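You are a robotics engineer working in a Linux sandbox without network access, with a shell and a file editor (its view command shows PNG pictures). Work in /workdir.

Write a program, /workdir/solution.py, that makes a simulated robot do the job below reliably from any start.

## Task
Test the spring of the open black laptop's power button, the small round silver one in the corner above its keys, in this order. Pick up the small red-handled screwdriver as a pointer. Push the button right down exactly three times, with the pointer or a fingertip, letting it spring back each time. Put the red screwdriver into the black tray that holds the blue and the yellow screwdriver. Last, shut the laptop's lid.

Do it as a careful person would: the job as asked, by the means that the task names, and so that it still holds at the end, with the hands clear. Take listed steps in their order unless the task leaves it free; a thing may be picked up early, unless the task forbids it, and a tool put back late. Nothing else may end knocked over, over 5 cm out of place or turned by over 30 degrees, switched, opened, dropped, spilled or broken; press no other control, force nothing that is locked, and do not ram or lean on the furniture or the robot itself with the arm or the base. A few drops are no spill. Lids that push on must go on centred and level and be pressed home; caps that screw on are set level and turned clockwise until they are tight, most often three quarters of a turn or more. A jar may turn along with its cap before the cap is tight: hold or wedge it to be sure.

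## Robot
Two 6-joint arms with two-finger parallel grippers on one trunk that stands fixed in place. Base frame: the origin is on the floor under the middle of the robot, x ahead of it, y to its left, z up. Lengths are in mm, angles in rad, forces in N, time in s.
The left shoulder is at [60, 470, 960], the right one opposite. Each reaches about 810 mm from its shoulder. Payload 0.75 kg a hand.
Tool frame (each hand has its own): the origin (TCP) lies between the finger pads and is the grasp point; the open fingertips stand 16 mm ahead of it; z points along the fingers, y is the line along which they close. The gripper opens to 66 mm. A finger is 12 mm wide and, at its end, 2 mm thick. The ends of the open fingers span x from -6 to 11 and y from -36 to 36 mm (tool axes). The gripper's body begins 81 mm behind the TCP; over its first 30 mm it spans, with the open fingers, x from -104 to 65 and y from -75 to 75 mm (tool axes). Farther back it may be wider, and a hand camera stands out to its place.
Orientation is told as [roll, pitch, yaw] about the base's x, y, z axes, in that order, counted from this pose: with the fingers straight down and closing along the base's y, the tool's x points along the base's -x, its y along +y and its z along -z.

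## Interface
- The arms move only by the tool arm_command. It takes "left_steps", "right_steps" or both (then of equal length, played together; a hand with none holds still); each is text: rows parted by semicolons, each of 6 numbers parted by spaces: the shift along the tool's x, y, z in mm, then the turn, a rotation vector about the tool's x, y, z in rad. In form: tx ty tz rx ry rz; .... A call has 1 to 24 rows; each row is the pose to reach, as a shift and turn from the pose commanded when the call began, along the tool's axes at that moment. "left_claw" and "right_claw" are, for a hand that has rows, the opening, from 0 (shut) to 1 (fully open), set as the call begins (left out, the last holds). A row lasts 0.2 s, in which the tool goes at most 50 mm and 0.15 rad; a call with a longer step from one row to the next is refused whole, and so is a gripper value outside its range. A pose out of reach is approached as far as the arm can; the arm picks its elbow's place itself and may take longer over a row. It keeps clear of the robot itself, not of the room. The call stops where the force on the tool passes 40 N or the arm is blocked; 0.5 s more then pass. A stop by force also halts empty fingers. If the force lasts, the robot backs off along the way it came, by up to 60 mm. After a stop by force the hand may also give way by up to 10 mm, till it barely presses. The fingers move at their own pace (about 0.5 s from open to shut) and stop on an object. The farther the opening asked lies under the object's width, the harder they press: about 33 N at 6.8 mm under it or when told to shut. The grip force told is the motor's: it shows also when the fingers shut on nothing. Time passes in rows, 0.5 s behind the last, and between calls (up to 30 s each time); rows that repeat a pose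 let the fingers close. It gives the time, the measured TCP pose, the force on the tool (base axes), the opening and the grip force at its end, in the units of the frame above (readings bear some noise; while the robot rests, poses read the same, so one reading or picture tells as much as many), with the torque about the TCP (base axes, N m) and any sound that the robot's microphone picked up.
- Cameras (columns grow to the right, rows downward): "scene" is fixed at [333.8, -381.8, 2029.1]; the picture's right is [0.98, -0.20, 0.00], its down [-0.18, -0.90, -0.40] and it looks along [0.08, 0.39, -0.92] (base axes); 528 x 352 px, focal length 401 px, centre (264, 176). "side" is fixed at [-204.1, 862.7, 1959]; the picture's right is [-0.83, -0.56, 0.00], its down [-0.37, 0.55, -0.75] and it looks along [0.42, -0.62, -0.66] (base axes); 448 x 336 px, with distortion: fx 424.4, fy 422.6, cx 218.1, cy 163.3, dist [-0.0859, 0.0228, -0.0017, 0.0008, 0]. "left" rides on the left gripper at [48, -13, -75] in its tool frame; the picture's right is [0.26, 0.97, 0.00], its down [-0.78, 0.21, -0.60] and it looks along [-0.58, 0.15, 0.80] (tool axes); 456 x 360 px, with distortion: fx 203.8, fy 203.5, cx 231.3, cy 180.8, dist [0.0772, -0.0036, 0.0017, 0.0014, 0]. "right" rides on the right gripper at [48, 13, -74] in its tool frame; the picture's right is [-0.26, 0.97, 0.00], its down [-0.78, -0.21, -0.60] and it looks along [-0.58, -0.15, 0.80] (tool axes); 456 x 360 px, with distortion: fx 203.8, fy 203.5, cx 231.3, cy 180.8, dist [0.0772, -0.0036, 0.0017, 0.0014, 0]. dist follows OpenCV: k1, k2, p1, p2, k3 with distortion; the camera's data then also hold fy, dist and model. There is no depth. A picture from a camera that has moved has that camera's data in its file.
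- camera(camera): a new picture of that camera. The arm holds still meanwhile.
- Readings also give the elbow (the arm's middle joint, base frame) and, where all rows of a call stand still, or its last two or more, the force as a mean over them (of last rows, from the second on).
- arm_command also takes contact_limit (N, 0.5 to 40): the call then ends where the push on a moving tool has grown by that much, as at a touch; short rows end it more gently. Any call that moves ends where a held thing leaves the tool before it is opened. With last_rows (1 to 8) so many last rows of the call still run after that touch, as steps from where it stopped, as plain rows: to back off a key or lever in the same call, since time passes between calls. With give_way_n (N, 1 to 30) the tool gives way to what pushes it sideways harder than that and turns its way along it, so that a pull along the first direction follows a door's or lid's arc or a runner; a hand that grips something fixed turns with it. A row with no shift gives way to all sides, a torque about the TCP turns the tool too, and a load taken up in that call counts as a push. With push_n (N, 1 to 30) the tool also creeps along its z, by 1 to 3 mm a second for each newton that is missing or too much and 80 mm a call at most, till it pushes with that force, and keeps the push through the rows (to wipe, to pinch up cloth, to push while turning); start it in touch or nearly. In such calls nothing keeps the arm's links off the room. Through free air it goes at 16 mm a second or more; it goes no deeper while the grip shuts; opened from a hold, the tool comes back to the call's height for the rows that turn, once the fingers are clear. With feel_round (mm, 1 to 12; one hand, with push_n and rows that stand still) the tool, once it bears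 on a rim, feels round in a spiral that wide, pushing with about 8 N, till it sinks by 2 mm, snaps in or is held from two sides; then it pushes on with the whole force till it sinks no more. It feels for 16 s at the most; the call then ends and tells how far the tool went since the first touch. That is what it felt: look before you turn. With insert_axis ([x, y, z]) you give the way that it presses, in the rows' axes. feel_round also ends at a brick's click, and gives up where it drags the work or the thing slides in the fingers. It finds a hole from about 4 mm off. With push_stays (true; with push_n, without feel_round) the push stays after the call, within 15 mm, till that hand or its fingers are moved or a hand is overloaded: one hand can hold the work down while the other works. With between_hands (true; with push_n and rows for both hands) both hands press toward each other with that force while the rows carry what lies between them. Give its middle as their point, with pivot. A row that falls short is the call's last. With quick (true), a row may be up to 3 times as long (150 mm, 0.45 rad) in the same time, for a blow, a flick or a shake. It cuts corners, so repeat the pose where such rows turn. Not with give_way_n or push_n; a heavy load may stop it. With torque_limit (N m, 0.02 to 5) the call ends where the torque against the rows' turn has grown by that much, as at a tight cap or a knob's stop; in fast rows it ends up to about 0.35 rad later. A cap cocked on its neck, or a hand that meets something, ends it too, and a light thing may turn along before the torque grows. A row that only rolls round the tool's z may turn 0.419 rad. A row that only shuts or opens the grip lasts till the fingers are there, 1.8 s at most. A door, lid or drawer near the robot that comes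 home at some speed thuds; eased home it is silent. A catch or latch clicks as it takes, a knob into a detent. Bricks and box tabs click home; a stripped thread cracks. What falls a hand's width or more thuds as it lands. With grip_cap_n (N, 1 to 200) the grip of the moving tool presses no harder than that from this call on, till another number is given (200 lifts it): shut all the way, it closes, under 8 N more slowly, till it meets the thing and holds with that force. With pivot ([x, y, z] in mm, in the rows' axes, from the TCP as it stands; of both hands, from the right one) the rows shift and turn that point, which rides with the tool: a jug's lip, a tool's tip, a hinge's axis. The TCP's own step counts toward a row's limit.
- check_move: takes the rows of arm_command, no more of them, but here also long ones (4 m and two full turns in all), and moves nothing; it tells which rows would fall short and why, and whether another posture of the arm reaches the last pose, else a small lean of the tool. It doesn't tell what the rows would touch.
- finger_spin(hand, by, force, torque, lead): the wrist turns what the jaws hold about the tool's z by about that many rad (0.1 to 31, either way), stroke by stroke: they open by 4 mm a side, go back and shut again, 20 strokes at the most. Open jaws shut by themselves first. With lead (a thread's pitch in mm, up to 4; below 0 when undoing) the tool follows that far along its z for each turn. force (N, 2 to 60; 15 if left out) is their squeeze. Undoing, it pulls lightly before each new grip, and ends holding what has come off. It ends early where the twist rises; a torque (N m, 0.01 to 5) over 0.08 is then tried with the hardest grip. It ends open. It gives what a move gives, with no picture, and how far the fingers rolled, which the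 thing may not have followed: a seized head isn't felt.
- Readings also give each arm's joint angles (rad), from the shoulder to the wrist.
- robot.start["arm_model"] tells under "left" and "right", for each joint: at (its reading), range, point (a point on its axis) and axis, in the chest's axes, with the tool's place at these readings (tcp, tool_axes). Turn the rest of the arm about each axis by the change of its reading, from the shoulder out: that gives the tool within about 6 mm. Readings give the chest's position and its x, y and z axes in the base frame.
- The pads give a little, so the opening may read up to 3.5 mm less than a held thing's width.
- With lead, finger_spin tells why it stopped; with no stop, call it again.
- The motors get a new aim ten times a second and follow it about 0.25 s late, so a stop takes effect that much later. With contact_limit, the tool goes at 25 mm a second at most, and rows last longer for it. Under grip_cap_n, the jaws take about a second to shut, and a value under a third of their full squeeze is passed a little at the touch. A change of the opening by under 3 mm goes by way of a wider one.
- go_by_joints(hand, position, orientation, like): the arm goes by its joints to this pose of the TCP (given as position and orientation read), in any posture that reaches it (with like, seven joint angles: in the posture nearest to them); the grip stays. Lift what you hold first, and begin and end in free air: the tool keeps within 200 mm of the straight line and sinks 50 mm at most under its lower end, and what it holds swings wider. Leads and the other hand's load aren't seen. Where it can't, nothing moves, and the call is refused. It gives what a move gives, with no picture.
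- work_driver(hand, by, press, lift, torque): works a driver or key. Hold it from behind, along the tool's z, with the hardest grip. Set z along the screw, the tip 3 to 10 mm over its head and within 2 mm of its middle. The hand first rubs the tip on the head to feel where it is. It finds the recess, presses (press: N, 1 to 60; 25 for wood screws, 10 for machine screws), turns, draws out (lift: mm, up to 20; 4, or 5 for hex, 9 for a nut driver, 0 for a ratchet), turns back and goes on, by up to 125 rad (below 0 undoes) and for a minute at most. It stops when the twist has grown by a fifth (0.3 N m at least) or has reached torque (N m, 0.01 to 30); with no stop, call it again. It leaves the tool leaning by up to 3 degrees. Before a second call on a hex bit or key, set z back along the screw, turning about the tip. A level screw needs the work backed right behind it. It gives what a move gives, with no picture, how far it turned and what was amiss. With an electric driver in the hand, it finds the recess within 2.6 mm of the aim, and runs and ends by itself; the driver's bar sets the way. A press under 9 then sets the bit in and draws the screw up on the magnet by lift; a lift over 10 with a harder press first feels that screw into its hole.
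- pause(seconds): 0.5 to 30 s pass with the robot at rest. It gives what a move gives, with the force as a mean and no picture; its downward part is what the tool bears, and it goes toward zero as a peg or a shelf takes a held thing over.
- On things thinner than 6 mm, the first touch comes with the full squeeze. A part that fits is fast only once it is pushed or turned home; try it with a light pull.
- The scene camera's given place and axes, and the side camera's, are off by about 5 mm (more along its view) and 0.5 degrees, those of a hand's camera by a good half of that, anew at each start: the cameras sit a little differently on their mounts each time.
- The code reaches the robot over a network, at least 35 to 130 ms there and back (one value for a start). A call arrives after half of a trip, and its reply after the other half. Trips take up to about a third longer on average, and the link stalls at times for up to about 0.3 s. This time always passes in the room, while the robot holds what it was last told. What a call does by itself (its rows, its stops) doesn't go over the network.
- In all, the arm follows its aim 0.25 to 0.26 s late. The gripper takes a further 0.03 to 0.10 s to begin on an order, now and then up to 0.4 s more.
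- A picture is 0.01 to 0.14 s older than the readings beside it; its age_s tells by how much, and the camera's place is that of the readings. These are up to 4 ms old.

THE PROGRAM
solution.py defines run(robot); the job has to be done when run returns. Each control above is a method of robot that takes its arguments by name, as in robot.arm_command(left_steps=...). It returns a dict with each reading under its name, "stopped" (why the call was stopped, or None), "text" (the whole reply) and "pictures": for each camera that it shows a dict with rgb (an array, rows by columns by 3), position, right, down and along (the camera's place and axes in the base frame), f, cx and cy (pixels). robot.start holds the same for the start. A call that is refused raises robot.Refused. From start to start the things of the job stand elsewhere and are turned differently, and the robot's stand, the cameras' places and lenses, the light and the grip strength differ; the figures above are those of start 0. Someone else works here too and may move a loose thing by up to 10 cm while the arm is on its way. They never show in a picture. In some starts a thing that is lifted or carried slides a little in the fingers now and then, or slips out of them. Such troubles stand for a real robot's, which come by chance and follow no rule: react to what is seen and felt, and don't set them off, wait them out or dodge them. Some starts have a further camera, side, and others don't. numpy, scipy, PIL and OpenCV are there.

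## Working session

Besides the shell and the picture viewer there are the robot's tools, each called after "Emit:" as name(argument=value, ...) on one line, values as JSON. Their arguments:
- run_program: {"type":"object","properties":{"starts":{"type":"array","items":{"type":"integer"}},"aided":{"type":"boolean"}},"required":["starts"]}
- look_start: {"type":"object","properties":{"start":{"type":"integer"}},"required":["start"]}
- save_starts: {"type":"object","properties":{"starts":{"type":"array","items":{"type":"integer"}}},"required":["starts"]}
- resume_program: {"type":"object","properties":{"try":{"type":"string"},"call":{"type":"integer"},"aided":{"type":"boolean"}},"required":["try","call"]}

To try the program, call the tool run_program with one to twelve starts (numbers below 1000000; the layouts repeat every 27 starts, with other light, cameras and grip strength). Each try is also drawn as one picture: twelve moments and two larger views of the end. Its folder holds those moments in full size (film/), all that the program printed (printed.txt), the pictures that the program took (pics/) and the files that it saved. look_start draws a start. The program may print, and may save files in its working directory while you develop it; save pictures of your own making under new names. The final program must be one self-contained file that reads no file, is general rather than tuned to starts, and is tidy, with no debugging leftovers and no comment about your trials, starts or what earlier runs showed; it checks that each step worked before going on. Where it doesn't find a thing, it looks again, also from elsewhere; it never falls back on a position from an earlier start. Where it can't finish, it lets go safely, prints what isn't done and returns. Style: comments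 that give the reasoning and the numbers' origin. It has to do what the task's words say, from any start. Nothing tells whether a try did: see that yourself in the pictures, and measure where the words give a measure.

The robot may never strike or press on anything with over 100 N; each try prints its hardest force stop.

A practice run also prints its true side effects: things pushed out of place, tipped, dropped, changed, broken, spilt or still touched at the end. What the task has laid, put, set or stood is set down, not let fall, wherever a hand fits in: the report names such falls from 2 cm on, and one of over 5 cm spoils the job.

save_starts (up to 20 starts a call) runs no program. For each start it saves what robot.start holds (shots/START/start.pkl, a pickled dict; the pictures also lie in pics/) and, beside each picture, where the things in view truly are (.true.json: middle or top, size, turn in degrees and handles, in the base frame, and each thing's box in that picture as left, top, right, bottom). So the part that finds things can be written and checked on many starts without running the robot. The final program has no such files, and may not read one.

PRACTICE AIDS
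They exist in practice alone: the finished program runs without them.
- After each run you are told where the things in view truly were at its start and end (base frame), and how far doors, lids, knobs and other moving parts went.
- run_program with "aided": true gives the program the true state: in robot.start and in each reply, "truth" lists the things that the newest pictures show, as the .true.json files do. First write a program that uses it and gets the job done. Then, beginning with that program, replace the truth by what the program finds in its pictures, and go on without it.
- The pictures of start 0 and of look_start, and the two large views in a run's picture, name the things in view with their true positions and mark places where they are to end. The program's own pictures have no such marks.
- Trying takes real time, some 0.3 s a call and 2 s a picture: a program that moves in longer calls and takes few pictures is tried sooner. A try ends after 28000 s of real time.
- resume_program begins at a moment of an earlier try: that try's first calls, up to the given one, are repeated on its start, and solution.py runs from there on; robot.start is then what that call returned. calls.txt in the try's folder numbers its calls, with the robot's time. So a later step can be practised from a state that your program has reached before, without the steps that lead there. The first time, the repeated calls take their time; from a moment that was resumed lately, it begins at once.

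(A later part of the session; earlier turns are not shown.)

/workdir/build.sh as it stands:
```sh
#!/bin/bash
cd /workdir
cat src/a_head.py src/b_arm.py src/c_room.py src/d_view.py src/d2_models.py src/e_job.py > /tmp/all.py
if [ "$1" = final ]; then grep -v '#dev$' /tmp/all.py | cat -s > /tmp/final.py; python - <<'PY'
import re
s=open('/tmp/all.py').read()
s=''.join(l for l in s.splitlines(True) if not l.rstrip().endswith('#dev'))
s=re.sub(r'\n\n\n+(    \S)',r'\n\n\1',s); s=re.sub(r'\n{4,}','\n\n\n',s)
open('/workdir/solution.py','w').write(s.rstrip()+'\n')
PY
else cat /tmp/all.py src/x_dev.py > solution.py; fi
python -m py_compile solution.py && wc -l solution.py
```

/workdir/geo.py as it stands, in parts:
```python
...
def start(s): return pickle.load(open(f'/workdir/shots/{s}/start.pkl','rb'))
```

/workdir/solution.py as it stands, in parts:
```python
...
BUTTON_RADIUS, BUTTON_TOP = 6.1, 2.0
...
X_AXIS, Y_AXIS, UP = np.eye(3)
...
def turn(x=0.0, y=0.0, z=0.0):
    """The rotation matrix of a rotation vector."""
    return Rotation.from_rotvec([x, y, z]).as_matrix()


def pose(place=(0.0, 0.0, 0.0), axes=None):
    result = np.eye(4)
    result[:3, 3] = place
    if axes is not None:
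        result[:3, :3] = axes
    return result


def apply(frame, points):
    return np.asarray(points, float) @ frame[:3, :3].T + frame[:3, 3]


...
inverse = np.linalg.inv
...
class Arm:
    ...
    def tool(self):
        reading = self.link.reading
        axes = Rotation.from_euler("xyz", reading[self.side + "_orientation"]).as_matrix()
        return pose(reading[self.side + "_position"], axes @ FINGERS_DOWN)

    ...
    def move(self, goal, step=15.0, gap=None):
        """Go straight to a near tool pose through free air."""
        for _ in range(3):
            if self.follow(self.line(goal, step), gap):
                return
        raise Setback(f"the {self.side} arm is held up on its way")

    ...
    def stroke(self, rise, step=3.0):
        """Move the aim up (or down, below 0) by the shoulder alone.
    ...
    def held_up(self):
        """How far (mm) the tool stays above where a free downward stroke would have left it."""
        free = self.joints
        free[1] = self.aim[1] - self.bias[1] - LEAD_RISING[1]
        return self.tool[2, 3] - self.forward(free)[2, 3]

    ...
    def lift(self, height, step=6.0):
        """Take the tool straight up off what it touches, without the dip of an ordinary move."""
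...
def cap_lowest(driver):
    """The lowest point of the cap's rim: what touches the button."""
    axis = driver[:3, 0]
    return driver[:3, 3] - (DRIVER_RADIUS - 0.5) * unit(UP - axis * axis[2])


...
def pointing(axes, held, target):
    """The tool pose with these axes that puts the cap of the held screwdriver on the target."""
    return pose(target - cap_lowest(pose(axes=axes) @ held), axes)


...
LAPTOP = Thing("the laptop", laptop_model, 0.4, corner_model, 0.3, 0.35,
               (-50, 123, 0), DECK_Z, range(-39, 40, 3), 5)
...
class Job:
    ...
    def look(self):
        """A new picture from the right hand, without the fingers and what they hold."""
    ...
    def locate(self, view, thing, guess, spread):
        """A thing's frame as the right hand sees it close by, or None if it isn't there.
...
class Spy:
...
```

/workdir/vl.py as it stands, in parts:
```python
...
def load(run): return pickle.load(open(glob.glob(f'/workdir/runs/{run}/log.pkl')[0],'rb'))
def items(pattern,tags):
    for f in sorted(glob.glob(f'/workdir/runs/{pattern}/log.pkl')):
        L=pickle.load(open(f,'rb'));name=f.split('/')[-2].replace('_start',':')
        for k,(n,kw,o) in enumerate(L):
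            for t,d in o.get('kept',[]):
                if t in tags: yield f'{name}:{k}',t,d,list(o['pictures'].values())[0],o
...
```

Emit:
run_program(starts=[0,7,2,12], aided=true)

```text
start 0: the program ran to its end; ended at 226 s after 98 calls; force stops 0; side effects: none; picture: runs/021_start0/film.png
truly, at the start (base frame, mm): precision screwdriver middle [631.0, -293.0, 887.0], turned -150.0 degrees; screwdriver tray top [544.0, -124.0, 884.0], turned 95.0 degrees; laptop lid middle [533.0, 200.0, 1017.0], turned to 85.3 degrees (shut 0.0, open 120.0); edge connector strip middle [498.0, 391.0, 881.0], turned -114.0 degrees; scrubbing brush middle [497.0, 700.0, 922.0], turned 0.0 degrees; memory board middle [589.0, 441.0, 881.0], turned 2.0 degrees; laptop middle [434.0, 193.0, 894.0], turned -86.0 degrees; plastic offcut middle [453.0, -174.0, 922.0], turned 40.0 degrees; coax socket middle [638.0, 420.0, 885.0], turned -76.0 degrees
truly, at the end (base frame, mm): precision screwdriver middle [542.0, -110.0, 891.0], turned 91.0 degrees; screwdriver tray top [543.0, -127.0, 884.0], turned 95.0 degrees; laptop lid middle [432.0, 192.0, 912.0], turned to -0.0 degrees (shut 0.0, open 120.0); edge connector strip middle [498.0, 391.0, 881.0], turned -114.0 degrees; scrubbing brush middle [497.0, 700.0, 922.0], turned 0.0 degrees; memory board middle [589.0, 441.0, 881.0], turned 2.0 degrees; laptop middle [434.0, 192.0, 894.0], turned -87.0 degrees; plastic offcut middle [453.0, -179.0, 922.0], turned 41.0 degrees; coax socket middle [638.0, 420.0, 885.0], turned -76.0 degrees; coax socket middle [653.0, 399.0, 885.0], turned -76.0 degrees; coax socket middle [660.0, 438.0, 885.0], turned -38.0 degrees; coax socket middle [668.0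, 419.0, 885.0], turned -22.0 degrees; precision screwdriver middle [544.0, -149.0, 891.0], turned 92.0 degrees; coax socket middle [689.0, 460.0, 885.0], turned -140.0 degrees
truly, parts that move: laptop lid turns from 0 (shut) to 120 (open) degrees: 85.3 at the start, -0 to 85.3 on the way, -0 at the end; disk eraser switch turns from -22 (shut) to 22 (open) degrees: -22 at the start, -22 to -22 on the way, -22 at the end; laptop power button slides from 0 (shut) to 1 (open) mm: -0 at the start, -0 to 1.1 on the way, -0 at the end
All done.

start 7: the program ran to its end; ended at 277 s after 111 calls; force stops 0; side effects: none; picture: runs/021_start7/film.png
truly, at the start (base frame, mm): precision screwdriver middle [576.0, -397.0, 887.0], turned -35.0 degrees; screwdriver tray top [432.0, -241.0, 884.0], turned -90.0 degrees; laptop lid middle [433.0, 50.0, 1017.0], turned to 85.3 degrees (shut 0.0, open 120.0); scrubbing brush middle [397.0, 550.0, 922.0], turned 0.0 degrees; vice jaw middle [310.0, 740.0, 950.0], slid to 0.0 (shut 0.0, open 80.0); precision screwdriver middle [430.0, -279.0, 891.0], turned -93.0 degrees; vice screw bar middle [235.0, 740.0, 926.0], turned to 0.0 degrees (shut 0.0, open -200.0); edge connector strip middle [398.0, 241.0, 881.0], turned -114.0 degrees; screwdriver tray middle [432.0, -241.0, 900.0], turned -93.0 degrees; memory board middle [489.0, 291.0, 881.0], turned 2.0 degrees; precision screwdriver middle [433.0, -227.0, 891.0], turned -93.0 degrees; board fragment middle [600.0, -550.0, 884.0], turned -90.0 degrees; plastic offcut middle [527.0, -199.0, 922.0], turned -145.0 degrees; board fragment middle [567.0, -243.0, 896.0], turned 131.0 degrees; antenna lead middle [363.0, -142.0, 868.0]; antenna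 lead middle [342.0, -137.0, 870.0]
truly, at the end (base frame, mm): precision screwdriver middle [429.0, -251.0, 891.0], turned -94.0 degrees; screwdriver tray top [432.0, -241.0, 884.0], turned -90.0 degrees; laptop lid middle [332.0, 42.0, 912.0], turned to -0.0 degrees (shut 0.0, open 120.0); scrubbing brush middle [397.0, 550.0, 922.0], turned 0.0 degrees; vice jaw middle [310.0, 740.0, 950.0], slid to 0.0 (shut 0.0, open 80.0); precision screwdriver middle [430.0, -279.0, 891.0], turned -93.0 degrees; edge connector strip middle [398.0, 241.0, 881.0], turned -114.0 degrees; vice screw bar middle [235.0, 740.0, 926.0], turned to 0.0 degrees (shut 0.0, open -200.0); screwdriver tray middle [432.0, -241.0, 900.0], turned -93.0 degrees; memory board middle [489.0, 291.0, 881.0], turned 2.0 degrees; precision screwdriver middle [433.0, -227.0, 891.0], turned -93.0 degrees; board fragment middle [600.0, -550.0, 884.0], turned -90.0 degrees; plastic offcut middle [527.0, -199.0, 922.0], turned -145.0 degrees; board fragment middle [567.0, -243.0, 896.0], turned 131.0 degrees; antenna lead middle [362.0, -143.0, 868.0]; antenna lead middle [342.0, -137.0, 870.0]
truly, parts that move: laptop lid turns from 0 (shut) to 120 (open) degrees: 85.3 at the start, -0 to 85.3 on the way, -0 at the end; vice jaw slides from 0 (shut) to 80 (open) mm: 0 at the start, 0 to 0 on the way, 0 at the end; vice screw bar turns from 0 (shut) to -200 (open) degrees: 0 at the start, 0 to 0 on the way, 0 at the end; laptop power button slides from 0 (shut) to 1 (open) mm: -0 at the start, -0 to 1.1 on the way, -0 at the end; disk eraser switch turns from -22 (shut) to 22 (open) degrees: -22 at the start, -22 to -22 on the way, -22 at the end; disk eraser drawer slides from 0 (shut) to 125 (open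) mm: 0 at the start, 0 to 0 on the way, 0 at the end
All done.

start 2: the program ran to its end; ended at 224 s after 90 calls; force stops 0; side effects: none; picture: runs/021_start2/film.png
truly, at the start (base frame, mm): precision screwdriver middle [557.0, -410.0, 887.0], turned 110.0 degrees; screwdriver tray top [436.0, -208.0, 884.0], turned 72.0 degrees; laptop lid middle [483.0, 100.0, 1017.0], turned to 85.3 degrees (shut 0.0, open 120.0); scrubbing brush middle [447.0, 600.0, 922.0], turned 0.0 degrees; plastic offcut middle [333.0, -219.0, 922.0], turned 17.0 degrees; vice jaw middle [360.0, 790.0, 950.0], slid to 0.0 (shut 0.0, open 80.0); precision screwdriver middle [431.0, -221.0, 891.0], turned 69.0 degrees; memory board middle [539.0, 341.0, 881.0], turned 2.0 degrees; vice screw bar middle [285.0, 790.0, 926.0], turned to 0.0 degrees (shut 0.0, open -200.0); screwdriver tray middle [436.0, -208.0, 900.0], turned 69.0 degrees; coax socket middle [588.0, 320.0, 885.0], turned -76.0 degrees; precision screwdriver middle [450.0, -173.0, 891.0], turned 69.0 degrees; coax socket middle [610.0, 338.0, 885.0], turned -38.0 degrees; coax socket middle [603.0, 299.0, 885.0], turned -76.0 degrees; coax socket middle [618.0, 319.0, 885.0], turned -22.0 degrees; board fragment middle [650.0, -500.0, 884.0], turned -90.0 degrees
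truly, at the end (base frame, mm): precision screwdriver middle [439.0, -196.0, 891.0], turned -111.0 degrees; screwdriver tray top [436.0, -208.0, 884.0], turned 72.0 degrees; laptop lid middle [382.0, 91.0, 912.0], turned to -0.0 degrees (shut 0.0, open 120.0); scrubbing brush middle [447.0, 600.0, 922.0], turned 0.0 degrees; plastic offcut middle [333.0, -219.0, 922.0], turned 17.0 degrees; memory board middle [539.0, 341.0, 881.0], turned 2.0 degrees; precision screwdriver middle [431.0, -221.0, 891.0], turned 69.0 degrees; vice jaw middle [360.0, 790.0, 950.0], slid to 0.0 (shut 0.0, open 80.0); screwdriver tray middle [436.0, -208.0, 900.0], turned 69.0 degrees; vice screw bar middle [285.0, 790.0, 926.0], turned to 0.0 degrees (shut 0.0, open -200.0); coax socket middle [588.0, 320.0, 885.0], turned -76.0 degrees; precision screwdriver middle [450.0, -173.0, 891.0], turned 69.0 degrees; coax socket middle [610.0, 338.0, 885.0], turned -38.0 degrees; coax socket middle [603.0, 299.0, 885.0], turned -76.0 degrees; coax socket middle [618.0, 319.0, 885.0], turned -22.0 degrees; coax socket middle [639.0, 360.0, 885.0], turned -140.0 degrees
truly, parts that move: laptop lid turns from 0 (shut) to 120 (open) degrees: 85.3 at the start, -0 to 85.3 on the way, -0 at the end; vice jaw slides from 0 (shut) to 80 (open) mm: 0 at the start, 0 to 0 on the way, 0 at the end; vice screw bar turns from 0 (shut) to -200 (open) degrees: 0 at the start, 0 to 0 on the way, 0 at the end; disk eraser switch turns from -22 (shut) to 22 (open) degrees: -22 at the start, -22 to -22 on the way, -22 at the end; laptop power button slides from 0 (shut) to 1 (open) mm: -0 at the start, -0 to 1.1 on the way, -0 at the end
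All done.

start 12: the program ran to its end; ended at 225 s after 90 calls; force stops 0; side effects: none; picture: runs/021_start12/film.png
truly, at the start (base frame, mm): precision screwdriver middle [591.0, -378.0, 887.0], turned 16.0 degrees; screwdriver tray top [419.0, -282.0, 884.0], turned -51.0 degrees; laptop lid middle [433.0, 100.0, 1017.0], turned to 85.3 degrees (shut 0.0, open 120.0); scrubbing brush middle [397.0, 600.0, 922.0], turned 0.0 degrees; edge connector strip middle [398.0, 291.0, 881.0], turned -114.0 degrees; screwdriver tray middle [419.0, -282.0, 900.0], turned -55.0 degrees; precision screwdriver middle [441.0, -313.0, 891.0], turned -55.0 degrees; memory board middle [489.0, 341.0, 881.0], turned 2.0 degrees; precision screwdriver middle [411.0, -271.0, 891.0], turned -55.0 degrees; vice jaw middle [310.0, 790.0, 950.0], slid to 0.0 (shut 0.0, open 80.0); vice screw bar middle [235.0, 790.0, 926.0], turned to 0.0 degrees (shut 0.0, open -200.0); plastic offcut middle [467.0, -190.0, 922.0], turned -106.0 degrees; board fragment middle [600.0, -500.0, 884.0], turned -90.0 degrees; coax socket middle [589.0, 360.0, 885.0], turned -140.0 degrees; spray bottle trigger middle [545.0, 798.0, 1105.0], turned to -0.0 degrees (shut 0.0, open 20.0); plastic offcut middle [603.0, 355.0, 891.0], turned -76.0 degrees
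truly, at the end (base frame, mm): precision screwdriver middle [427.0, -295.0, 891.0], turned 125.0 degrees; screwdriver tray top [419.0, -282.0, 884.0], turned -51.0 degrees; laptop lid middle [331.0, 92.0, 912.0], turned to -0.0 degrees (shut 0.0, open 120.0); scrubbing brush middle [397.0, 600.0, 922.0], turned 0.0 degrees; edge connector strip middle [398.0, 291.0, 881.0], turned -114.0 degrees; screwdriver tray middle [419.0, -282.0, 900.0], turned -55.0 degrees; memory board middle [489.0, 341.0, 881.0], turned 2.0 degrees; precision screwdriver middle [441.0, -313.0, 891.0], turned -55.0 degrees; precision screwdriver middle [411.0, -271.0, 891.0], turned -55.0 degrees; vice jaw middle [310.0, 790.0, 950.0], slid to 0.0 (shut 0.0, open 80.0); coax socket middle [589.0, 360.0, 885.0], turned -140.0 degrees; board fragment middle [600.0, -500.0, 884.0], turned -90.0 degrees; vice screw bar middle [235.0, 790.0, 926.0], turned to 0.0 degrees (shut 0.0, open -200.0); plastic offcut middle [467.0, -190.0, 922.0], turned -106.0 degrees; plastic offcut middle [603.0, 355.0, 891.0], turned -76.0 degrees; flex offcut middle [613.0, 339.0, 890.0], turned -116.0 degrees
truly, parts that move: laptop lid turns from 0 (shut) to 120 (open) degrees: 85.3 at the start, -0 to 85.3 on the way, -0 at the end; vice jaw slides from 0 (shut) to 80 (open) mm: 0 at the start, 0 to 0 on the way, 0 at the end; vice screw bar turns from 0 (shut) to -200 (open) degrees: 0 at the start, 0 to 0 on the way, 0 at the end; spray bottle trigger turns from 0 (shut) to 20 (open) degrees: -0 at the start, -0 to -0 on the way, -0 at the end; laptop power button slides from 0 (shut) to 1 (open) mm: -0 at the start, -0 to 1.1 on the way, -0 at the end
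All done.
```

```bash
cd /workdir; for r in runs/021_*; do echo $r; grep -E "pointer|pressed|lifted|stroke|top up|!!|SETBACK|wide" $r/notes.txt | grep -vE "stroke [0-9]" | cut -c1-110 | head -40; done; sed -n '/pointer/,/pressed 1/p' runs/021_start0/notes.txt | cut -c1-200
```

```text
runs/021_start0
[23] pointer (58 34 -30 8.91)
[26] pointer (58 34 -30 7.99)
[35]    stroke [510.7  93.6 939.4] 3.23 0
[36]    !! None ['heard: click']
[36]    stroke [510.6  93.5 938.1] 5.92 1
[36] pressed 1 [-1.   0.3 -1.2]
[38] lifted 1 [ 0.7  1.  13.3]
[41]    !! None ['heard: click']
[41]    stroke [510.   91.4 938. ] 6.69 2
[41] pressed 2 [-2.7 -3.2 -0.8]
[43] lifted 2 [-0.8 -4.3 14.2]
[46]    stroke [511.6  93.9 940.2] 2.67 2
[47]    stroke [511.7  94.5 939.1] 4.65 2
[48]    !! None ['heard: click']
[48]    stroke [511.6  94.5 938.1] 7.58 3
[48] pressed 3 [ 0.1  1.4 -1.2]
[50] lifted 3 [ 1.9  0.7 12.6]
runs/021_start12
[23] pointer (67 28 -30 7.91)
[28] pointer (61 28 -30 7.37)
[37]    stroke [421.9  -6.6 944.7] 2.59 0
[38]    !! None ['heard: click']
[38]    stroke [421.4  -6.5 943.2] 5.05 1
[38] pressed 1 [ 0.1 -2.5 -1.2]
[39] lifted 1 [-0.3 -1.8  8.4]
[41]    stroke [422.8  -5.8 944.6] 2.24 1
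[42]    !! None ['heard: click']
[42]    stroke [422.6  -5.7 943.5] 4.98 2
[43]    top up [422.2  -5.6 943.2] 5.66 2
[43] pressed 2 [ 1.4 -1.3 -0.9]
[44] lifted 2 [ 1.4 -0.2  8.9]
[47]    !! None ['heard: click']
[47]    stroke [419.4  -7.  943.2] 5.47 3
[47] pressed 3 [-1.5 -2.9 -0.9]
[48] lifted 3 [-1.4 -2.1 11.6]
runs/021_start2
[22] pointer (64 34 -25 8.08)
[25] pointer (64 25 -20 10.30)
[34]    !! None ['heard: click']
[34]    stroke [476.1 -13.5 954.5] 0.91 1
[35]    top up [476.5 -13.2 954.4] 5.10 1
[35] pressed 1 [ 1.8 -0.2 -1.2]
[37] lifted 1 [ 1.7  1.9 13.7]
[40]    !! None ['heard: click']
[40]    stroke [473.8 -16.1 954.4] 4.06 2
[41]    top up [473.8 -16.2 954.3] 5.64 2
[41] pressed 2 [-0.5 -2.8 -1.6]
[42] lifted 2 [-0.7 -1.8  7.2]
[46]    !! None ['heard: click']
[46]    stroke [474.9 -13.3 954.4] 1.07 3
[47]    top up [475.4 -12.4 954.4] 4.53 3
[47] pressed 3 [ 1.1  0.6 -1.6]
[49] lifted 3 [ 1.9  2.2 15.6]
runs/021_start7
[14]    wide fit 0.13 0.64
[39] pointer (61 31 -35 8.23)
[47] pointer (64 28 -30 7.35)
[56]    !! None ['heard: click']
[56]    stroke [402.3 -47.6 937.7] 1.18 1
[57]    top up [402.8 -46.6 937.5] 5.35 1
[57] pressed 1 [-0.8  2.6 -0.7]
[58] lifted 1 [ 0.2  2.7 12.5]
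[61]    !! None ['heard: click']
[61]    stroke [400.6 -51.  937.8] 3.48 2
[62]    top up [400.6 -50.9 937.7] 5.11 2
[62] pressed 2 [-3.5 -1.5 -0.7]
[63] lifted 2 [-2.8 -1.8  8.2]
[65]    !! None ['heard: click']
[65]    stroke [401.2 -51.4 937.7] 3.24 3
[66]    top up [401.1 -51.3 937.5] 5.70 3
[66] pressed 3 [-2.8 -2.6 -0.5]
[67] lifted 3 [-1.9 -3.2 12.3]
[103]    !! None ['heard: thud']
[23] pointer (58 34 -30 8.91)
[23] travel right 3 6.38 [ 469.5    2.  1014.4]
[25] homing 110 t=66 at [ 470.2   -1.4 1011.2] err [ 0.7 -3.4 -3.2] ang 0.7 qerr [  0  -4  13 -18 -12   9] bias [-1 -3  2  7  0 -4] F [3.3, 1.8, 5.5] gap 12.0
[26]    held 0.58 [32.3  2.  14.8] [-0.4  0.3] [58. 61. 61.]
[26]    locate the laptop 0.54 [529.   79.6 899.1] [-4.  -5.7  6. ]
[26]    cap [-50.8 -87.8  72.8]
[26]    off 13.87
[26] pointer (58 34 -30 7.99)
[27] homing 90 t=70 at [476.8  21.2 992.9] err [ 0.8 -2.5 -3.6] ang 0.5 qerr [ -2   1   8 -17  -5  13] bias [-1 -3 -2 14  2 -9] F [-13.8, -16.3, 0.0] gap 12.0
[28]    held 0.61 [32.   2.3 14.8] [-0.2  0.2] [61. 63. 63.]
[28]    locate the laptop 0.54 [527.2  83.4 901.4] [-3.6 -6.1  6.5]
[28]    cap [-39.8 -69.8  54.6]
[28]    off 6.03
[29] homing 50 t=74 at [490.2  53.3 973. ] err [-1.1 -1.5 -2.8] ang 1.0 qerr [  1   1   0 -30  13  30] bias [ -1  -4  -2  25  -4 -21] F [-15.4, -16.6, -1.2] gap 12.0
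[30]    held 0.64 [32.7  2.  14.6] [-0.1  0.3] [64. 65. 65.]
[30]    locate the laptop 0.53 [526.2  83.8 902.6] [-3.5 -6.1  6.4]
[30]    cap [-23.5 -39.1  33.6]
[30]    off 3.27
[31] homing 20 t=78 at [501.6  76.3 957.9] err [-0.8 -1.  -2.6] ang 0.8 qerr [  0   1  -1 -11  11   3] bias [ -1  -4  -1  30  -8 -22] F [-14.8, -17.2, 0.6] gap 12.0
[32]    held 0.63 [32.3  1.8 14.6] [-0.1  0.1] [63. 64. 64.]
[32]    locate the laptop 0.51 [525.6  84.8 903. ] [-3.4 -6.   6.5]
[32]    cap [-10.6 -17.1  18.6]
[32]    off 2.14
[33] homing 0 t=81 at [510.9  92.4 948.1] err [ 0.7 -0.3 -1.2] ang 0.3 qerr [ -3   4  -5  10   2 -15] bias [  0  -6   1  26  -9 -16] F [-19.7, -22.5, -1.0] gap 12.0
[34]    held 0.60 [32.6  1.9 14.5] [-0.1  0.2] [60. 61. 61.]
[34]    locate the laptop 0.45 [524.6  84.2 902.8] [-3.  -6.3  6. ]
[34]    cap [ 0.5 -1.2  8.7]
[34]    off 1.72
[35]    stroke [510.7  93.6 939.4] 3.23 0
[36]    !! None ['heard: click']
[36]    stroke [510.6  93.5 938.1] 5.92 1
[36] pressed 1 [-1.   0.3 -1.2]
```

```bash
cd /workdir && cat dev/model.py | cut -c1-200 | head -5; cat > mkresume.py <<'E'
# usage: mkresume.py RUN CALL script.py : solution.py = dev build + restored job + script
import sys,pickle,glob,subprocess,numpy as np
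run,call,script=sys.argv[1],int(sys.argv[2]),sys.argv[3]
L=pickle.load(open(f'/workdir/runs/{run}/log.pkl','rb'))
snap=L[call][2]['snap']; reading={}
for n,kw,o in L[:call+1]: reading.update({k:v for k,v in o.items() if k not in('pictures','kept','snap','truth','text')})
cams=list(L[0][2]['pictures'])
subprocess.run('./build.sh',shell=True,check=True)
np.set_printoptions(precision=8,threshold=99999)
with open('/workdir/solution.py','a') as f:
    f.write('\narray=np.array\nSNAP=%r\nREADING=%r\nCAMS=%r\n'%(snap,reading,cams))
    f.write('''
np.set_printoptions(precision=1, suppress=True, linewidth=200)
def restored(robot):
    for k,v in READING.items(): robot.start.setdefault(k,v)
    robot=Spy(robot); job=Job(robot); robot.job=job
    job.fixed_cameras=[c for c in ("scene","side") if c in CAMS]
    for k,v in SNAP.items():
        if k!="arms": setattr(job,k,v)
    for a in (job.left,job.right): a.aim,a.bias,a.holding=SNAP["arms"][a.side]
    return job
''')
    f.write(open(script).read())
E
cat > dev/click1.py <<'E'
def run(robot):
    job=restored(robot); arm=job.right; seen=job.laptop@pose(axes=turn(*np.radians([-3,-6.3,0])))
    rng=np.random.default_rng(1)
    def cap(): return apply(inverse(seen), cap_lowest(arm.tool @ job.held)) - BUTTON_TOP * UP
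    def see():
        nonlocal seen
        l=job.locate(job.look(),LAPTOP,seen,3)
        if l is not None: seen=l
        return l is not None
    try:
        see()
        for k in range(64):
            extra,step=[(1,6),(2.5,6),(4,6),(8,6),(8,3),(8,12),(2.5,3),(2.5,12)][k%8]
            aim=rng.uniform(-4,3,2)
            arm.move(pointing(arm.tool[:3,:3],job.held,apply(seen,(*aim,BUTTON_TOP+10))),step=10)
            if not see(): print("lost"); break
            c0=cap(); n=job.link.clicks
            arm.stroke(arm.held_up()-c0[2]-extra,step=step); h1=arm.held_up(); n1=job.link.clicks-n; c1=cap()
            if h1<7: arm.stroke(h1-8,step=5)
            h2=arm.held_up(); n2=job.link.clicks-n-n1; c2=cap()
            arm.lift(12,step=60); n3=job.link.clicks-n-n1-n2
            print("%2d extra %.1f step %2d from %s: clicks %d %d %d  held %.1f %.1f at %s %s grip %s"%(k,extra,step,c0,n1,n2,n3,h1,h2,c1,c2,job.held[:3,3]), "***" if n1+n2+n3!=1 else "")
    except Exception: traceback.print_exc(file=__import__("sys").stdout)
E
python mkresume.py 021_start0 34 dev/click1.py && python -m py_compile solution.py; sed -n 30,40p runs/021_start0/calls.txt | cut -c1-120
```

```text
ARM_MODEL={'left': {'at': [-0.00244, -0.33545, 0.0, 1.58458, 0.0007, 1.90101, -0.00384], 'range': [[-3.05433, 3.05433], [-1.81514, 1.22173], [0.0, 0.0], [0.03491, 3.10669], [-3.05433, 3.05433], [-1.83
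1434 solution.py
30 74.0 s camera
31 77.6 s arm_command
32 77.6 s camera
33 81.2 s arm_command
34 81.3 s camera
35 84.8 s arm_command
36 85.8 s arm_command
37 87.1 s arm_command
38 88.5 s arm_command
39 89.6 s arm_command
40 89.7 s camera
```

Emit:
resume_program(try="021_start0", call=34)

```text
start 0: the program ran to its end; ended at 604 s after 345 calls; force stops 0; side effects: jack socket t43 tipped; driver red is still touched; picture: runs/022_start0/film.png
truly, at the start (base frame, mm): precision screwdriver middle [631.0, -293.0, 887.0], turned -150.0 degrees; screwdriver tray top [544.0, -124.0, 884.0], turned 95.0 degrees; laptop lid middle [533.0, 200.0, 1017.0], turned to 85.3 degrees (shut 0.0, open 120.0); edge connector strip middle [498.0, 391.0, 881.0], turned -114.0 degrees; scrubbing brush middle [497.0, 700.0, 922.0], turned 0.0 degrees; memory board middle [589.0, 441.0, 881.0], turned 2.0 degrees; laptop middle [434.0, 193.0, 894.0], turned -86.0 degrees; plastic offcut middle [453.0, -174.0, 922.0], turned 40.0 degrees; coax socket middle [638.0, 420.0, 885.0], turned -76.0 degrees
truly, at the end (base frame, mm): precision screwdriver middle [519.0, 122.0, 984.0], turned -163.0 degrees; laptop power button middle [532.0, 78.0, 906.0], slid to -0.0 (shut 0.0, open 1.0); screwdriver tray top [544.0, -124.0, 884.0], turned 95.0 degrees; laptop lid middle [534.0, 200.0, 1017.0], turned to 85.0 degrees (shut 0.0, open 120.0); repair mat middle [573.0, 191.0, 881.0], turned -105.0 degrees; laptop middle [435.0, 193.0, 894.0], turned -86.0 degrees; precision screwdriver middle [543.0, -86.0, 891.0], turned 92.0 degrees; switch board middle [666.0, -8.0, 884.0], turned -145.0 degrees; plastic offcut middle [710.0, 70.0, 884.0],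 turned -89.0 degrees; spindle motor middle [684.0, -24.0, 891.0], turned -90.0 degrees; notched board middle [712.0, 149.0, 881.0], turned -88.0 degrees; flex offcut middle [721.0, 118.0, 881.0], turned -110.0 degrees; screwdriver tray middle [544.0, -124.0, 900.0], turned 91.0 degrees; plastic offcut middle [729.0, 62.0, 892.0], turned -69.0 degrees; tuner can middle [685.0, -66.0, 888.0], turned -86.0 degrees; steel bracket middle [741.0, 99.0, 885.0], turned -33.0 degrees
truly, parts that move: laptop lid turns from 0 (shut) to 120 (open) degrees: 85.3 at the start, 85 to 85.3 on the way, 85 at the end; disk eraser switch turns from -22 (shut) to 22 (open) degrees: -22 at the start, -22 to -22 on the way, -22 at the end; laptop power button slides from 0 (shut) to 1 (open) mm: -0 at the start, -0 to 1.1 on the way, -0 at the end
tra 8.0 step 12 from [ 0.5 -0.9 13.2]: clicks 1 0 0  held 6.9 8.0 at [-0.9 -2.3 -1.3] [-0.9 -2.2 -1.6] grip [33.9  2.3 11.4] 
46 extra 2.5 step  3 from [-1.2 -4.   7.6]: clicks 1 0 0  held 4.3 7.6 at [-2.9 -5.2 -0.9] [-2.5 -4.8 -1. ] grip [33.7  2.2 11.5] 
47 extra 2.5 step 12 from [-2.6 -2.5 12.4]: clicks 0 1 0  held 0.2 5.6 at [-4.2 -2.   0.6] [-3.5 -1.4  0. ] grip [33.6  2.4 11.5] 
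48 extra 1.0 step  6 from [-3.   0.2 13.9]: clicks 0 1 0  held 0.7 5.7 at [-4.4  0.9  1.5] [-4.8  1.1 -0.3] grip [33.7  2.4 11.5] 
49 extra 2.5 step  6 from [-1.6  2.7 10.5]: clicks 0 1 0  held 0.2 3.6 at [-1.7  1.9 -0.8] [-1.4  2.7 -1.2] grip [33.7  2.5 11.5] 
50 extra 4.0 step  6 from [ 0.4 -0.7  5.9]: clicks 0 1 0  held 6.0 7.8 at [-0.7 -1.  -0.4] [ 0.4 -1.9 -0.6] grip [34.1  2.5 11.4] 
51 extra 8.0 step  6 from [ 1.9  0.5 13. ]: clicks 1 1 0  held 3.8 6.8 at [ 0.5  1.7 -0.8] [ 0.8  2.3 -1.3] grip [33.8  2.4 11.3] ***
52 extra 8.0 step  3 from [ 1.8 -1.1  7.2]: clicks 1 0 0  held 11.1 11.1 at [ 0.4 -2.3 -0.9] [ 0.4 -2.3 -0.9] grip [33.9  2.4 11.3] 
53 extra 8.0 step 12 from [-0.4 -3.3  8. ]: clicks 0 0 0  held 8.3 8.3 at [-1.8 -2.8  0.6] [-1.8 -2.8  0.6] grip [33.8  2.3 11.2] ***
54 extra 2.5 step  3 from [ 1.4 -2.  14.7]: clicks 0 1 0  held 2.6 1.9 at [ 0.7 -1.9  2.8] [ 0.9 -1.2 -0.5] grip [33.8  2.3 11.3] 
55 extra 2.5 step 12 from [-1.2 -2.5  7.5]: clicks 0 0 0  held 8.6 8.6 at [-2.5 -4.3  0.1] [-2.5 -4.3  0.1] grip [33.6  2.4 11.4] ***
56 extra 1.0 step  6 from [-2.   0.2 14.1]: clicks 0 0 0  held 4.9 4.5 at [-3.   1.4  5.7] [-3.2  1.2  2.3] grip [33.9  2.2 11.2] ***
57 extra 2.5 step  6 from [ 1.6 -2.6 13.7]: clicks 1 0 0  held 5.9 7.7 at [-0.8 -3.8 -0.6] [-0.4 -3.4 -0.8] grip [33.9  2.4 11.3] 
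58 extra 4.0 step  6 from [-0.1 -2.  13.2]: clicks 0 1 0  held 2.6 6.0 at [-1.1 -1.4  0.2] [-1.  -0.8 -0.6] grip [33.8  2.3 11.2] 
59 extra 8.0 step  6 from [ 0.5  0.  12.1]: clicks 1 0 0  held 10.1 10.1 at [-1.  -0.5 -0.5] [-1.  -0.5 -0.5] grip [33.5  2.2 11.2] 
60 extra 8.0 step  3 from [-0.1  0.4  8.7]: clicks 0 1 0  held 4.2 5.9 at [-1.1  1.8  0.4] [-1.4  2.5 -1.1] grip [33.7  2.1 11.2] 
61 extra 8.0 step 12 from [ 0.9 -1.8  8. ]: clicks 1 0 0  held 7.5 7.5 at [ 0.5 -2.  -1.3] [ 0.5 -2.  -1.3] grip [34.1  2.2 11.1] 
62 extra 2.5 step  3 from [-1.3 -2.   6.1]: clicks 0 0 1  held 4.2 7.7 at [-3.2 -2.7  0.2] [-3.2 -2.2  0.2] grip [33.8  2.3 11.3] 
63 extra 2.5 step 12 from [-2.  -1.7 11.8]: clicks 0 1 0  held 3.9 7.4 at [-2.9 -2.3  0.4] [-3.2 -2.2 -0.8] grip [33.8  2.5 11.1]
```

```bash
cd /workdir && cat runs/022_start0/printed.txt | cut -c1-150; grep -E '!!' runs/022_start0/notes.txt | grep -v "heard: click'\]" | head
```

```text
 0 extra 1.0 step  6 from [-0.5  2.7  8.4]: clicks 0 1 0  held -2.3 5.8 at [-2.3  3.7 -0.5] [-1.9  4.6 -1.8] grip [32.5  2.2 14.2] 
 1 extra 2.5 step  6 from [-3.5  3.5  4.2]: clicks 1 0 0  held 3.4 7.0 at [-4.2  2.3 -1.2] [-3.9  2.5 -1.6] grip [32.9  2.2 14.1] 
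 2 extra 4.0 step  6 from [-2.9 -0.   6.1]: clicks 1 0 0  held 7.4 7.4 at [-4.9 -1.7 -1.8] [-4.9 -1.7 -1.8] grip [33.   2.1 14. ] 
 3 extra 8.0 step  6 from [ 0.4 -0.9 13.8]: clicks 0 1 0  held 5.8 6.1 at [ 0.  -0.9  0.1] [-0.6 -0.7 -1.2] grip [32.7  2.  13.9] 
 4 extra 8.0 step  3 from [ 0.6 -2.6  6.7]: clicks 1 0 0  held 9.5 9.5 at [-0.1 -3.9 -1.6] [-0.1 -3.9 -1.6] grip [32.7  2.1 13.8] 
 5 extra 8.0 step 12 from [ 0.3 -1.8 12.2]: clicks 0 1 0  held 6.3 4.3 at [-1.1 -0.9 -0.5] [-1.1 -0.7 -1.3] grip [33.2  1.9 13.6] 
 6 extra 2.5 step  3 from [-1.1  1.6  9.7]: clicks 0 0 1  held 4.5 7.2 at [-3.5  1.6 -0.2] [-3.1  2.2  0. ] grip [32.9  2.2 13.6] 
 7 extra 2.5 step 12 from [-3.4 -0.7  6.9]: clicks 0 0 0  held 7.2 7.2 at [-4.7 -0.7  2.4] [-4.7 -0.7  2.4] grip [33.3  2.3 13.5] ***
 8 extra 1.0 step  6 from [-4.1 -2.  14.4]: clicks 0 1 0  held 4.9 5.2 at [-6.  -0.9  3.4] [-7.4 -1.  -1.1] grip [33.   2.  13.4] 
 9 extra 2.5 step  6 from [-4.9 -3.1 11.8]: clicks 0 1 0  held 1.6 5.0 at [-5.6 -3.4  1.9] [-4.8 -3.  -0.6] grip [33.2  1.9 13.3] 
10 extra 4.0 step  6 from [ 1.7 -1.6 11.9]: clicks 0 1 0  held 1.4 4.6 at [ 0.4 -0.5  0.8] [ 1.1 -1.1 -1.4] grip [33.3  2.  13.2] 
11 extra 8.0 step  6 from [ 0.2  4.  12.8]: clicks 1 0 0  held 4.9 7.1 at [-1.3  5.  -1. ] [-1.4  5.3 -1.2] grip [32.9  2.2 13.2] 
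12 extra 8.0 step  3 from [ 1.4  1.6 10.5]: clicks 1 0 0  held 7.4 7.4 at [ 0.4  0.4 -1.8] [ 0.4  0.4 -1.8] grip [33.2  2.1 13.2] 
13 extra 8.0 step 12 from [-0.6 -1.9  6. ]: clicks 1 0 0  held 9.2 9.2 at [-1.1 -2.8 -0.9] [-1.1 -2.8 -0.9] grip [33.   2.2 13. ] 
14 extra 2.5 step  3 from [-1.4  3.  11.9]: clicks 0 1 0  held 1.3 6.2 at [-3.9  3.7  0.1] [-3.4  4.1 -1. ] grip [33.1  2.4 13.1] 
15 extra 2.5 step 12 from [-0.3 -2.3  7.1]: clicks 0 1 0  held 5.6 5.4 at [-1.4 -3.6 -0.1] [-1.3 -3.8 -1.4] grip [33.5  2.2 12.8] 
16 extra 1.0 step  6 from [ 0.1  0.7 11.7]: clicks 0 0 0  held 2.6 4.3 at [-1.5  1.2  2.9] [-1.7  1.5 -0.4] grip [33.3  2.4 12.8] ***
17 extra 2.5 step  6 from [-1.1  2.9  9.9]: clicks 0 1 0  held 2.2 6.4 at [-2.6  2.9 -0.1] [-2.2  3.2 -1.3] grip [33.3  1.9 12.8] 
18 extra 4.0 step  6 from [-3.2 -1.   7.5]: clicks 0 0 0  held 7.7 7.7 at [-4.6 -1.6  0.8] [-4.6 -1.6  0.8] grip [33.2  2.1 12.8] ***
19 extra 8.0 step  6 from [-2.  -3.2 14.7]: clicks 1 0 0  held 5.6 6.5 at [-2.8 -3.4 -0.3] [-2.7 -3.2 -0.7] grip [33.4  2.2 12.7] 
20 extra 8.0 step  3 from [ 0.7  1.  10.5]: clicks 0 1 0  held 4.1 4.7 at [-0.1  2.1  0.1] [-1.6  3.2 -0.9] grip [33.4  2.4 12.6] 
21 extra 8.0 step 12 from [ 0.  -0.3  6.8]: clicks 1 0 0  held 9.0 9.0 at [-0.5 -1.2 -1.5] [-0.5 -1.2 -1.5] grip [33.5  2.1 12.5] 
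22 extra 2.5 step  3 from [ 0.9 -0.7 12.9]: clicks 0 1 0  held 2.9 3.1 at [-0.8  0.2  2.7] [-0.7  0.7 -0.7] grip [33.2  2.1 12.6] 
23 extra 2.5 step 12 from [ 0.2  1.6 14.5]: clicks 1 0 0  held 3.3 7.0 at [-2.1  1.5 -0.8] [-2.   2.1 -1.3] grip [33.5  2.  12.5] 
24 extra 1.0 step  6 from [-0.7  1.6  8.7]: clicks 0 1 0  held 2.5 6.9 at [-3.2  1.1 -0.6] [-3.2  1.2 -1.4] grip [33.1  2.4 12.5] 
25 extra 2.5 step  6 from [-0.8  1.  11.7]: clicks 0 1 0  held 3.0 2.7 at [-1.3  1.9  2.6] [-1.4  1.8 -1.2] grip [33.4  2.4 12.4] 
26 extra 4.0 step  6 from [-2.1  1.8  5.1]: clicks 0 0 1  held 5.9 7.3 at [-3.2  1.8  0. ] [-2.9  2.3 -0. ] grip [33.3  2.3 12.4] 
27 extra 8.0 step  6 from [-4.  -1.6  8.2]: clicks 1 0 0  held 8.6 8.6 at [-4.2 -2.8 -1.2] [-4.2 -2.8 -1.2] grip [33.4  2.4 12.4] 
28 extra 8.0 step  3 from [ 0.2  0.7 14.2]: clicks 1 0 0  held 5.2 6.7 at [-1.9  1.3 -0.3] [-1.9  1.9 -0.6] grip [33.2  2.2 12.2] 
29 extra 8.0 step 12 from [ 1.3  2.6 14.2]: clicks 1 0 0  held 8.2 8.2 at [ 0.9  0.8 -0.9] [ 0.9  0.8 -0.9] grip [33.3  2.  12.2] 
30 extra 2.5 step  3 from [-0.5 -3.5  4.4]: clicks 2 0 0  held 2.9 6.9 at [-1.2 -4.8 -1.1] [-0.9 -4.2 -1.2] grip [33.2  2.2 12.1] ***
31 extra 2.5 step 12 from [ 1.1 -0.4 12.6]: clicks 0 1 0  held 1.3 5.9 at [-1.   0.8  0.8] [-1.   1.  -1.3] grip [33.6  2.4 12.2] 
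32 extra 1.0 step  6 from [ 1.8 -1.  10.1]: clicks 0 1 1  held 4.2 7.7 at [ 1.4 -2.8 -0.8] [ 1.6 -2.4 -0.7] grip [33.5  2.1 12. ] ***
33 extra 2.5 step  6 from [-1.7 -0.7  5.3]: clicks 0 0 0  held 6.9 5.5 at [-2.7 -0.9  2.7] [-3.5 -0.8 -0. ] grip [33.8  2.6 12.1] ***
34 extra 4.0 step  6 from [-0.1  2.1 14. ]: clicks 0 1 0  held 3.7 5.8 at [-1.4  3.1  1.2] [-2.6  3.8 -0.5] grip [33.6  2.  12. ] 
35 extra 8.0 step  6 from [-4.7 -1.9  7.4]: clicks 1 0 0  held 9.9 9.9 at [-4.7 -3.5 -0.1] [-4.7 -3.5 -0.1] grip [33.3  2.3 12. ] 
36 extra 8.0 step  3 from [ 1.   0.4 15.9]: clicks 0 1 0  held 5.2 7.3 at [0.8 0.7 0.8] [ 0.9  0.8 -0.5] grip [33.7  2.5 11.9] 
37 extra 8.0 step 12 from [ 0.6 -3.3  6.8]: clicks 1 0 0  held 9.1 9.1 at [-0.4 -4.3 -0.6] [-0.4 -4.3 -0.6] grip [33.7  2.3 12. ] 
38 extra 2.5 step  3 from [ 2.   1.4 11.4]: clicks 0 1 0  held 0.7 5.6 at [0.1 2.1 0.5] [-0.4  3.4 -0.4] grip [33.4  2.3 11.8] 
39 extra 2.5 step 12 from [ 1.9  3.2 12.5]: clicks 1 0 0  held 3.3 6.8 at [ 0.6  2.4 -0.9] [ 0.9  2.5 -1.1] grip [33.5  2.3 12. ] 
40 extra 1.0 step  6 from [ 0.5 -1.5  6.1]: clicks 1 1 0  held 2.1 7.5 at [-0.6 -2.9 -0.6] [ 0.2 -1.9 -1. ] grip [33.4  2.6 11.9] ***
41 extra 2.5 step  6 from [ 1.  -2.1 10.4]: clicks 0 1 0  held 5.0 5.9 at [ 0.5 -2.7  2. ] [-0.1 -3.6 -1.4] grip [33.6  2.4 11.7] 
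42 extra 4.0 step  6 from [ 2.2 -4.4 11. ]: clicks 1 0 0  held 4.6 7.7 at [-0.7 -4.6 -0.7] [-0.5 -4.2 -0.7] grip [33.6  2.2 11.7] 
43 extra 8.0 step  6 from [ 0.9 -4.  13.5]: clicks 1 0 0  held 3.1 7.6 at [-0.5 -2.4 -0.4] [-0.4 -2.3 -0.8] grip [33.7  2.2 11.7] 
44 extra 8.0 step  3 from [-0.3 -0.8 10. ]: clicks 1 0 0  held 10.4 10.4 at [-3.4  0.3 -0.6] [-3.4  0.3 -0.6] grip [33.7  2.4 11.5] 
45 extra 8.0 step 12 from [ 0.5 -0.9 13.2]: clicks 1 0 0  held 6.9 8.0 at [-0.9 -2.3 -1.3] [-0.9 -2.2 -1.6] grip [33.9  2.3 11.4] 
46 extra 2.5 step  3 from [-1.2 -4.   7.6]: clicks 1 0 0  held 4.3 7.6 at [-2.9 -5.2 -0.9] [-2.5 -4.8 -1. ] grip [33.7  2.2 11.5] 
47 extra 2.5 step 12 from [-2.6 -2.5 12.4]: clicks 0 1 0  held 0.2 5.6 at [-4.2 -2.   0.6] [-3.5 -1.4  0. ] grip [33.6  2.4 11.5] 
48 extra 1.0 step  6 from [-3.   0.2 13.9]: clicks 0 1 0  held 0.7 5.7 at [-4.4  0.9  1.5] [-4.8  1.1 -0.3] grip [33.7  2.4 11.5] 
49 extra 2.5 step  6 from [-1.6  2.7 10.5]: clicks 0 1 0  held 0.2 3.6 at [-1.7  1.9 -0.8] [-1.4  2.7 -1.2] grip [33.7  2.5 11.5] 
50 extra 4.0 step  6 from [ 0.4 -0.7  5.9]: clicks 0 1 0  held 6.0 7.8 at [-0.7 -1.  -0.4] [ 0.4 -1.9 -0.6] grip [34.1  2.5 11.4] 
51 extra 8.0 step  6 from [ 1.9  0.5 13. ]: clicks 1 1 0  held 3.8 6.8 at [ 0.5  1.7 -0.8] [ 0.8  2.3 -1.3] grip [33.8  2.4 11.3] ***
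52 extra 8.0 step  3 from [ 1.8 -1.1  7.2]: clicks 1 0 0  held 11.1 11.1 at [ 0.4 -2.3 -0.9] [ 0.4 -2.3 -0.9] grip [33.9  2.4 11.3] 
53 extra 8.0 step 12 from [-0.4 -3.3  8. ]: clicks 0 0 0  held 8.3 8.3 at [-1.8 -2.8  0.6] [-1.8 -2.8  0.6] grip [33.8  2.3 11.2] ***
54 extra 2.5 step  3 from [ 1.4 -2.  14.7]: clicks 0 1 0  held 2.6 1.9 at [ 0.7 -1.9  2.8] [ 0.9 -1.2 -0.5] grip [33.8  2.3 11.3] 
55 extra 2.5 step 12 from [-1.2 -2.5  7.5]: clicks 0 0 0  held 8.6 8.6 at [-2.5 -4.3  0.1] [-2.5 -4.3  0.1] grip [33.6  2.4 11.4] ***
56 extra 1.0 step  6 from [-2.   0.2 14.1]: clicks 0 0 0  held 4.9 4.5 at [-3.   1.4  5.7] [-3.2  1.2  2.3] grip [33.9  2.2 11.2] ***
57 extra 2.5 step  6 from [ 1.6 -2.6 13.7]: clicks 1 0 0  held 5.9 7.7 at [-0.8 -3.8 -0.6] [-0.4 -3.4 -0.8] grip [33.9  2.4 11.3] 
58 extra 4.0 step  6 from [-0.1 -2.  13.2]: clicks 0 1 0  held 2.6 6.0 at [-1.1 -1.4  0.2] [-1.  -0.8 -0.6] grip [33.8  2.3 11.2] 
59 extra 8.0 step  6 from [ 0.5  0.  12.1]: clicks 1 0 0  held 10.1 10.1 at [-1.  -0.5 -0.5] [-1.  -0.5 -0.5] grip [33.5  2.2 11.2] 
60 extra 8.0 step  3 from [-0.1  0.4  8.7]: clicks 0 1 0  held 4.2 5.9 at [-1.1  1.8  0.4] [-1.4  2.5 -1.1] grip [33.7  2.1 11.2] 
61 extra 8.0 step 12 from [ 0.9 -1.8  8. ]: clicks 1 0 0  held 7.5 7.5 at [ 0.5 -2.  -1.3] [ 0.5 -2.  -1.3] grip [34.1  2.2 11.1] 
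62 extra 2.5 step  3 from [-1.3 -2.   6.1]: clicks 0 0 1  held 4.2 7.7 at [-3.2 -2.7  0.2] [-3.2 -2.2  0.2] grip [33.8  2.3 11.3] 
63 extra 2.5 step 12 from [-2.  -1.7 11.8]: clicks 0 1 0  held 3.9 7.4 at [-2.9 -2.3  0.4] [-3.2 -2.2 -0.8] grip [33.8  2.5 11.1] 
[163]    !! None ['heard: click, click']
```

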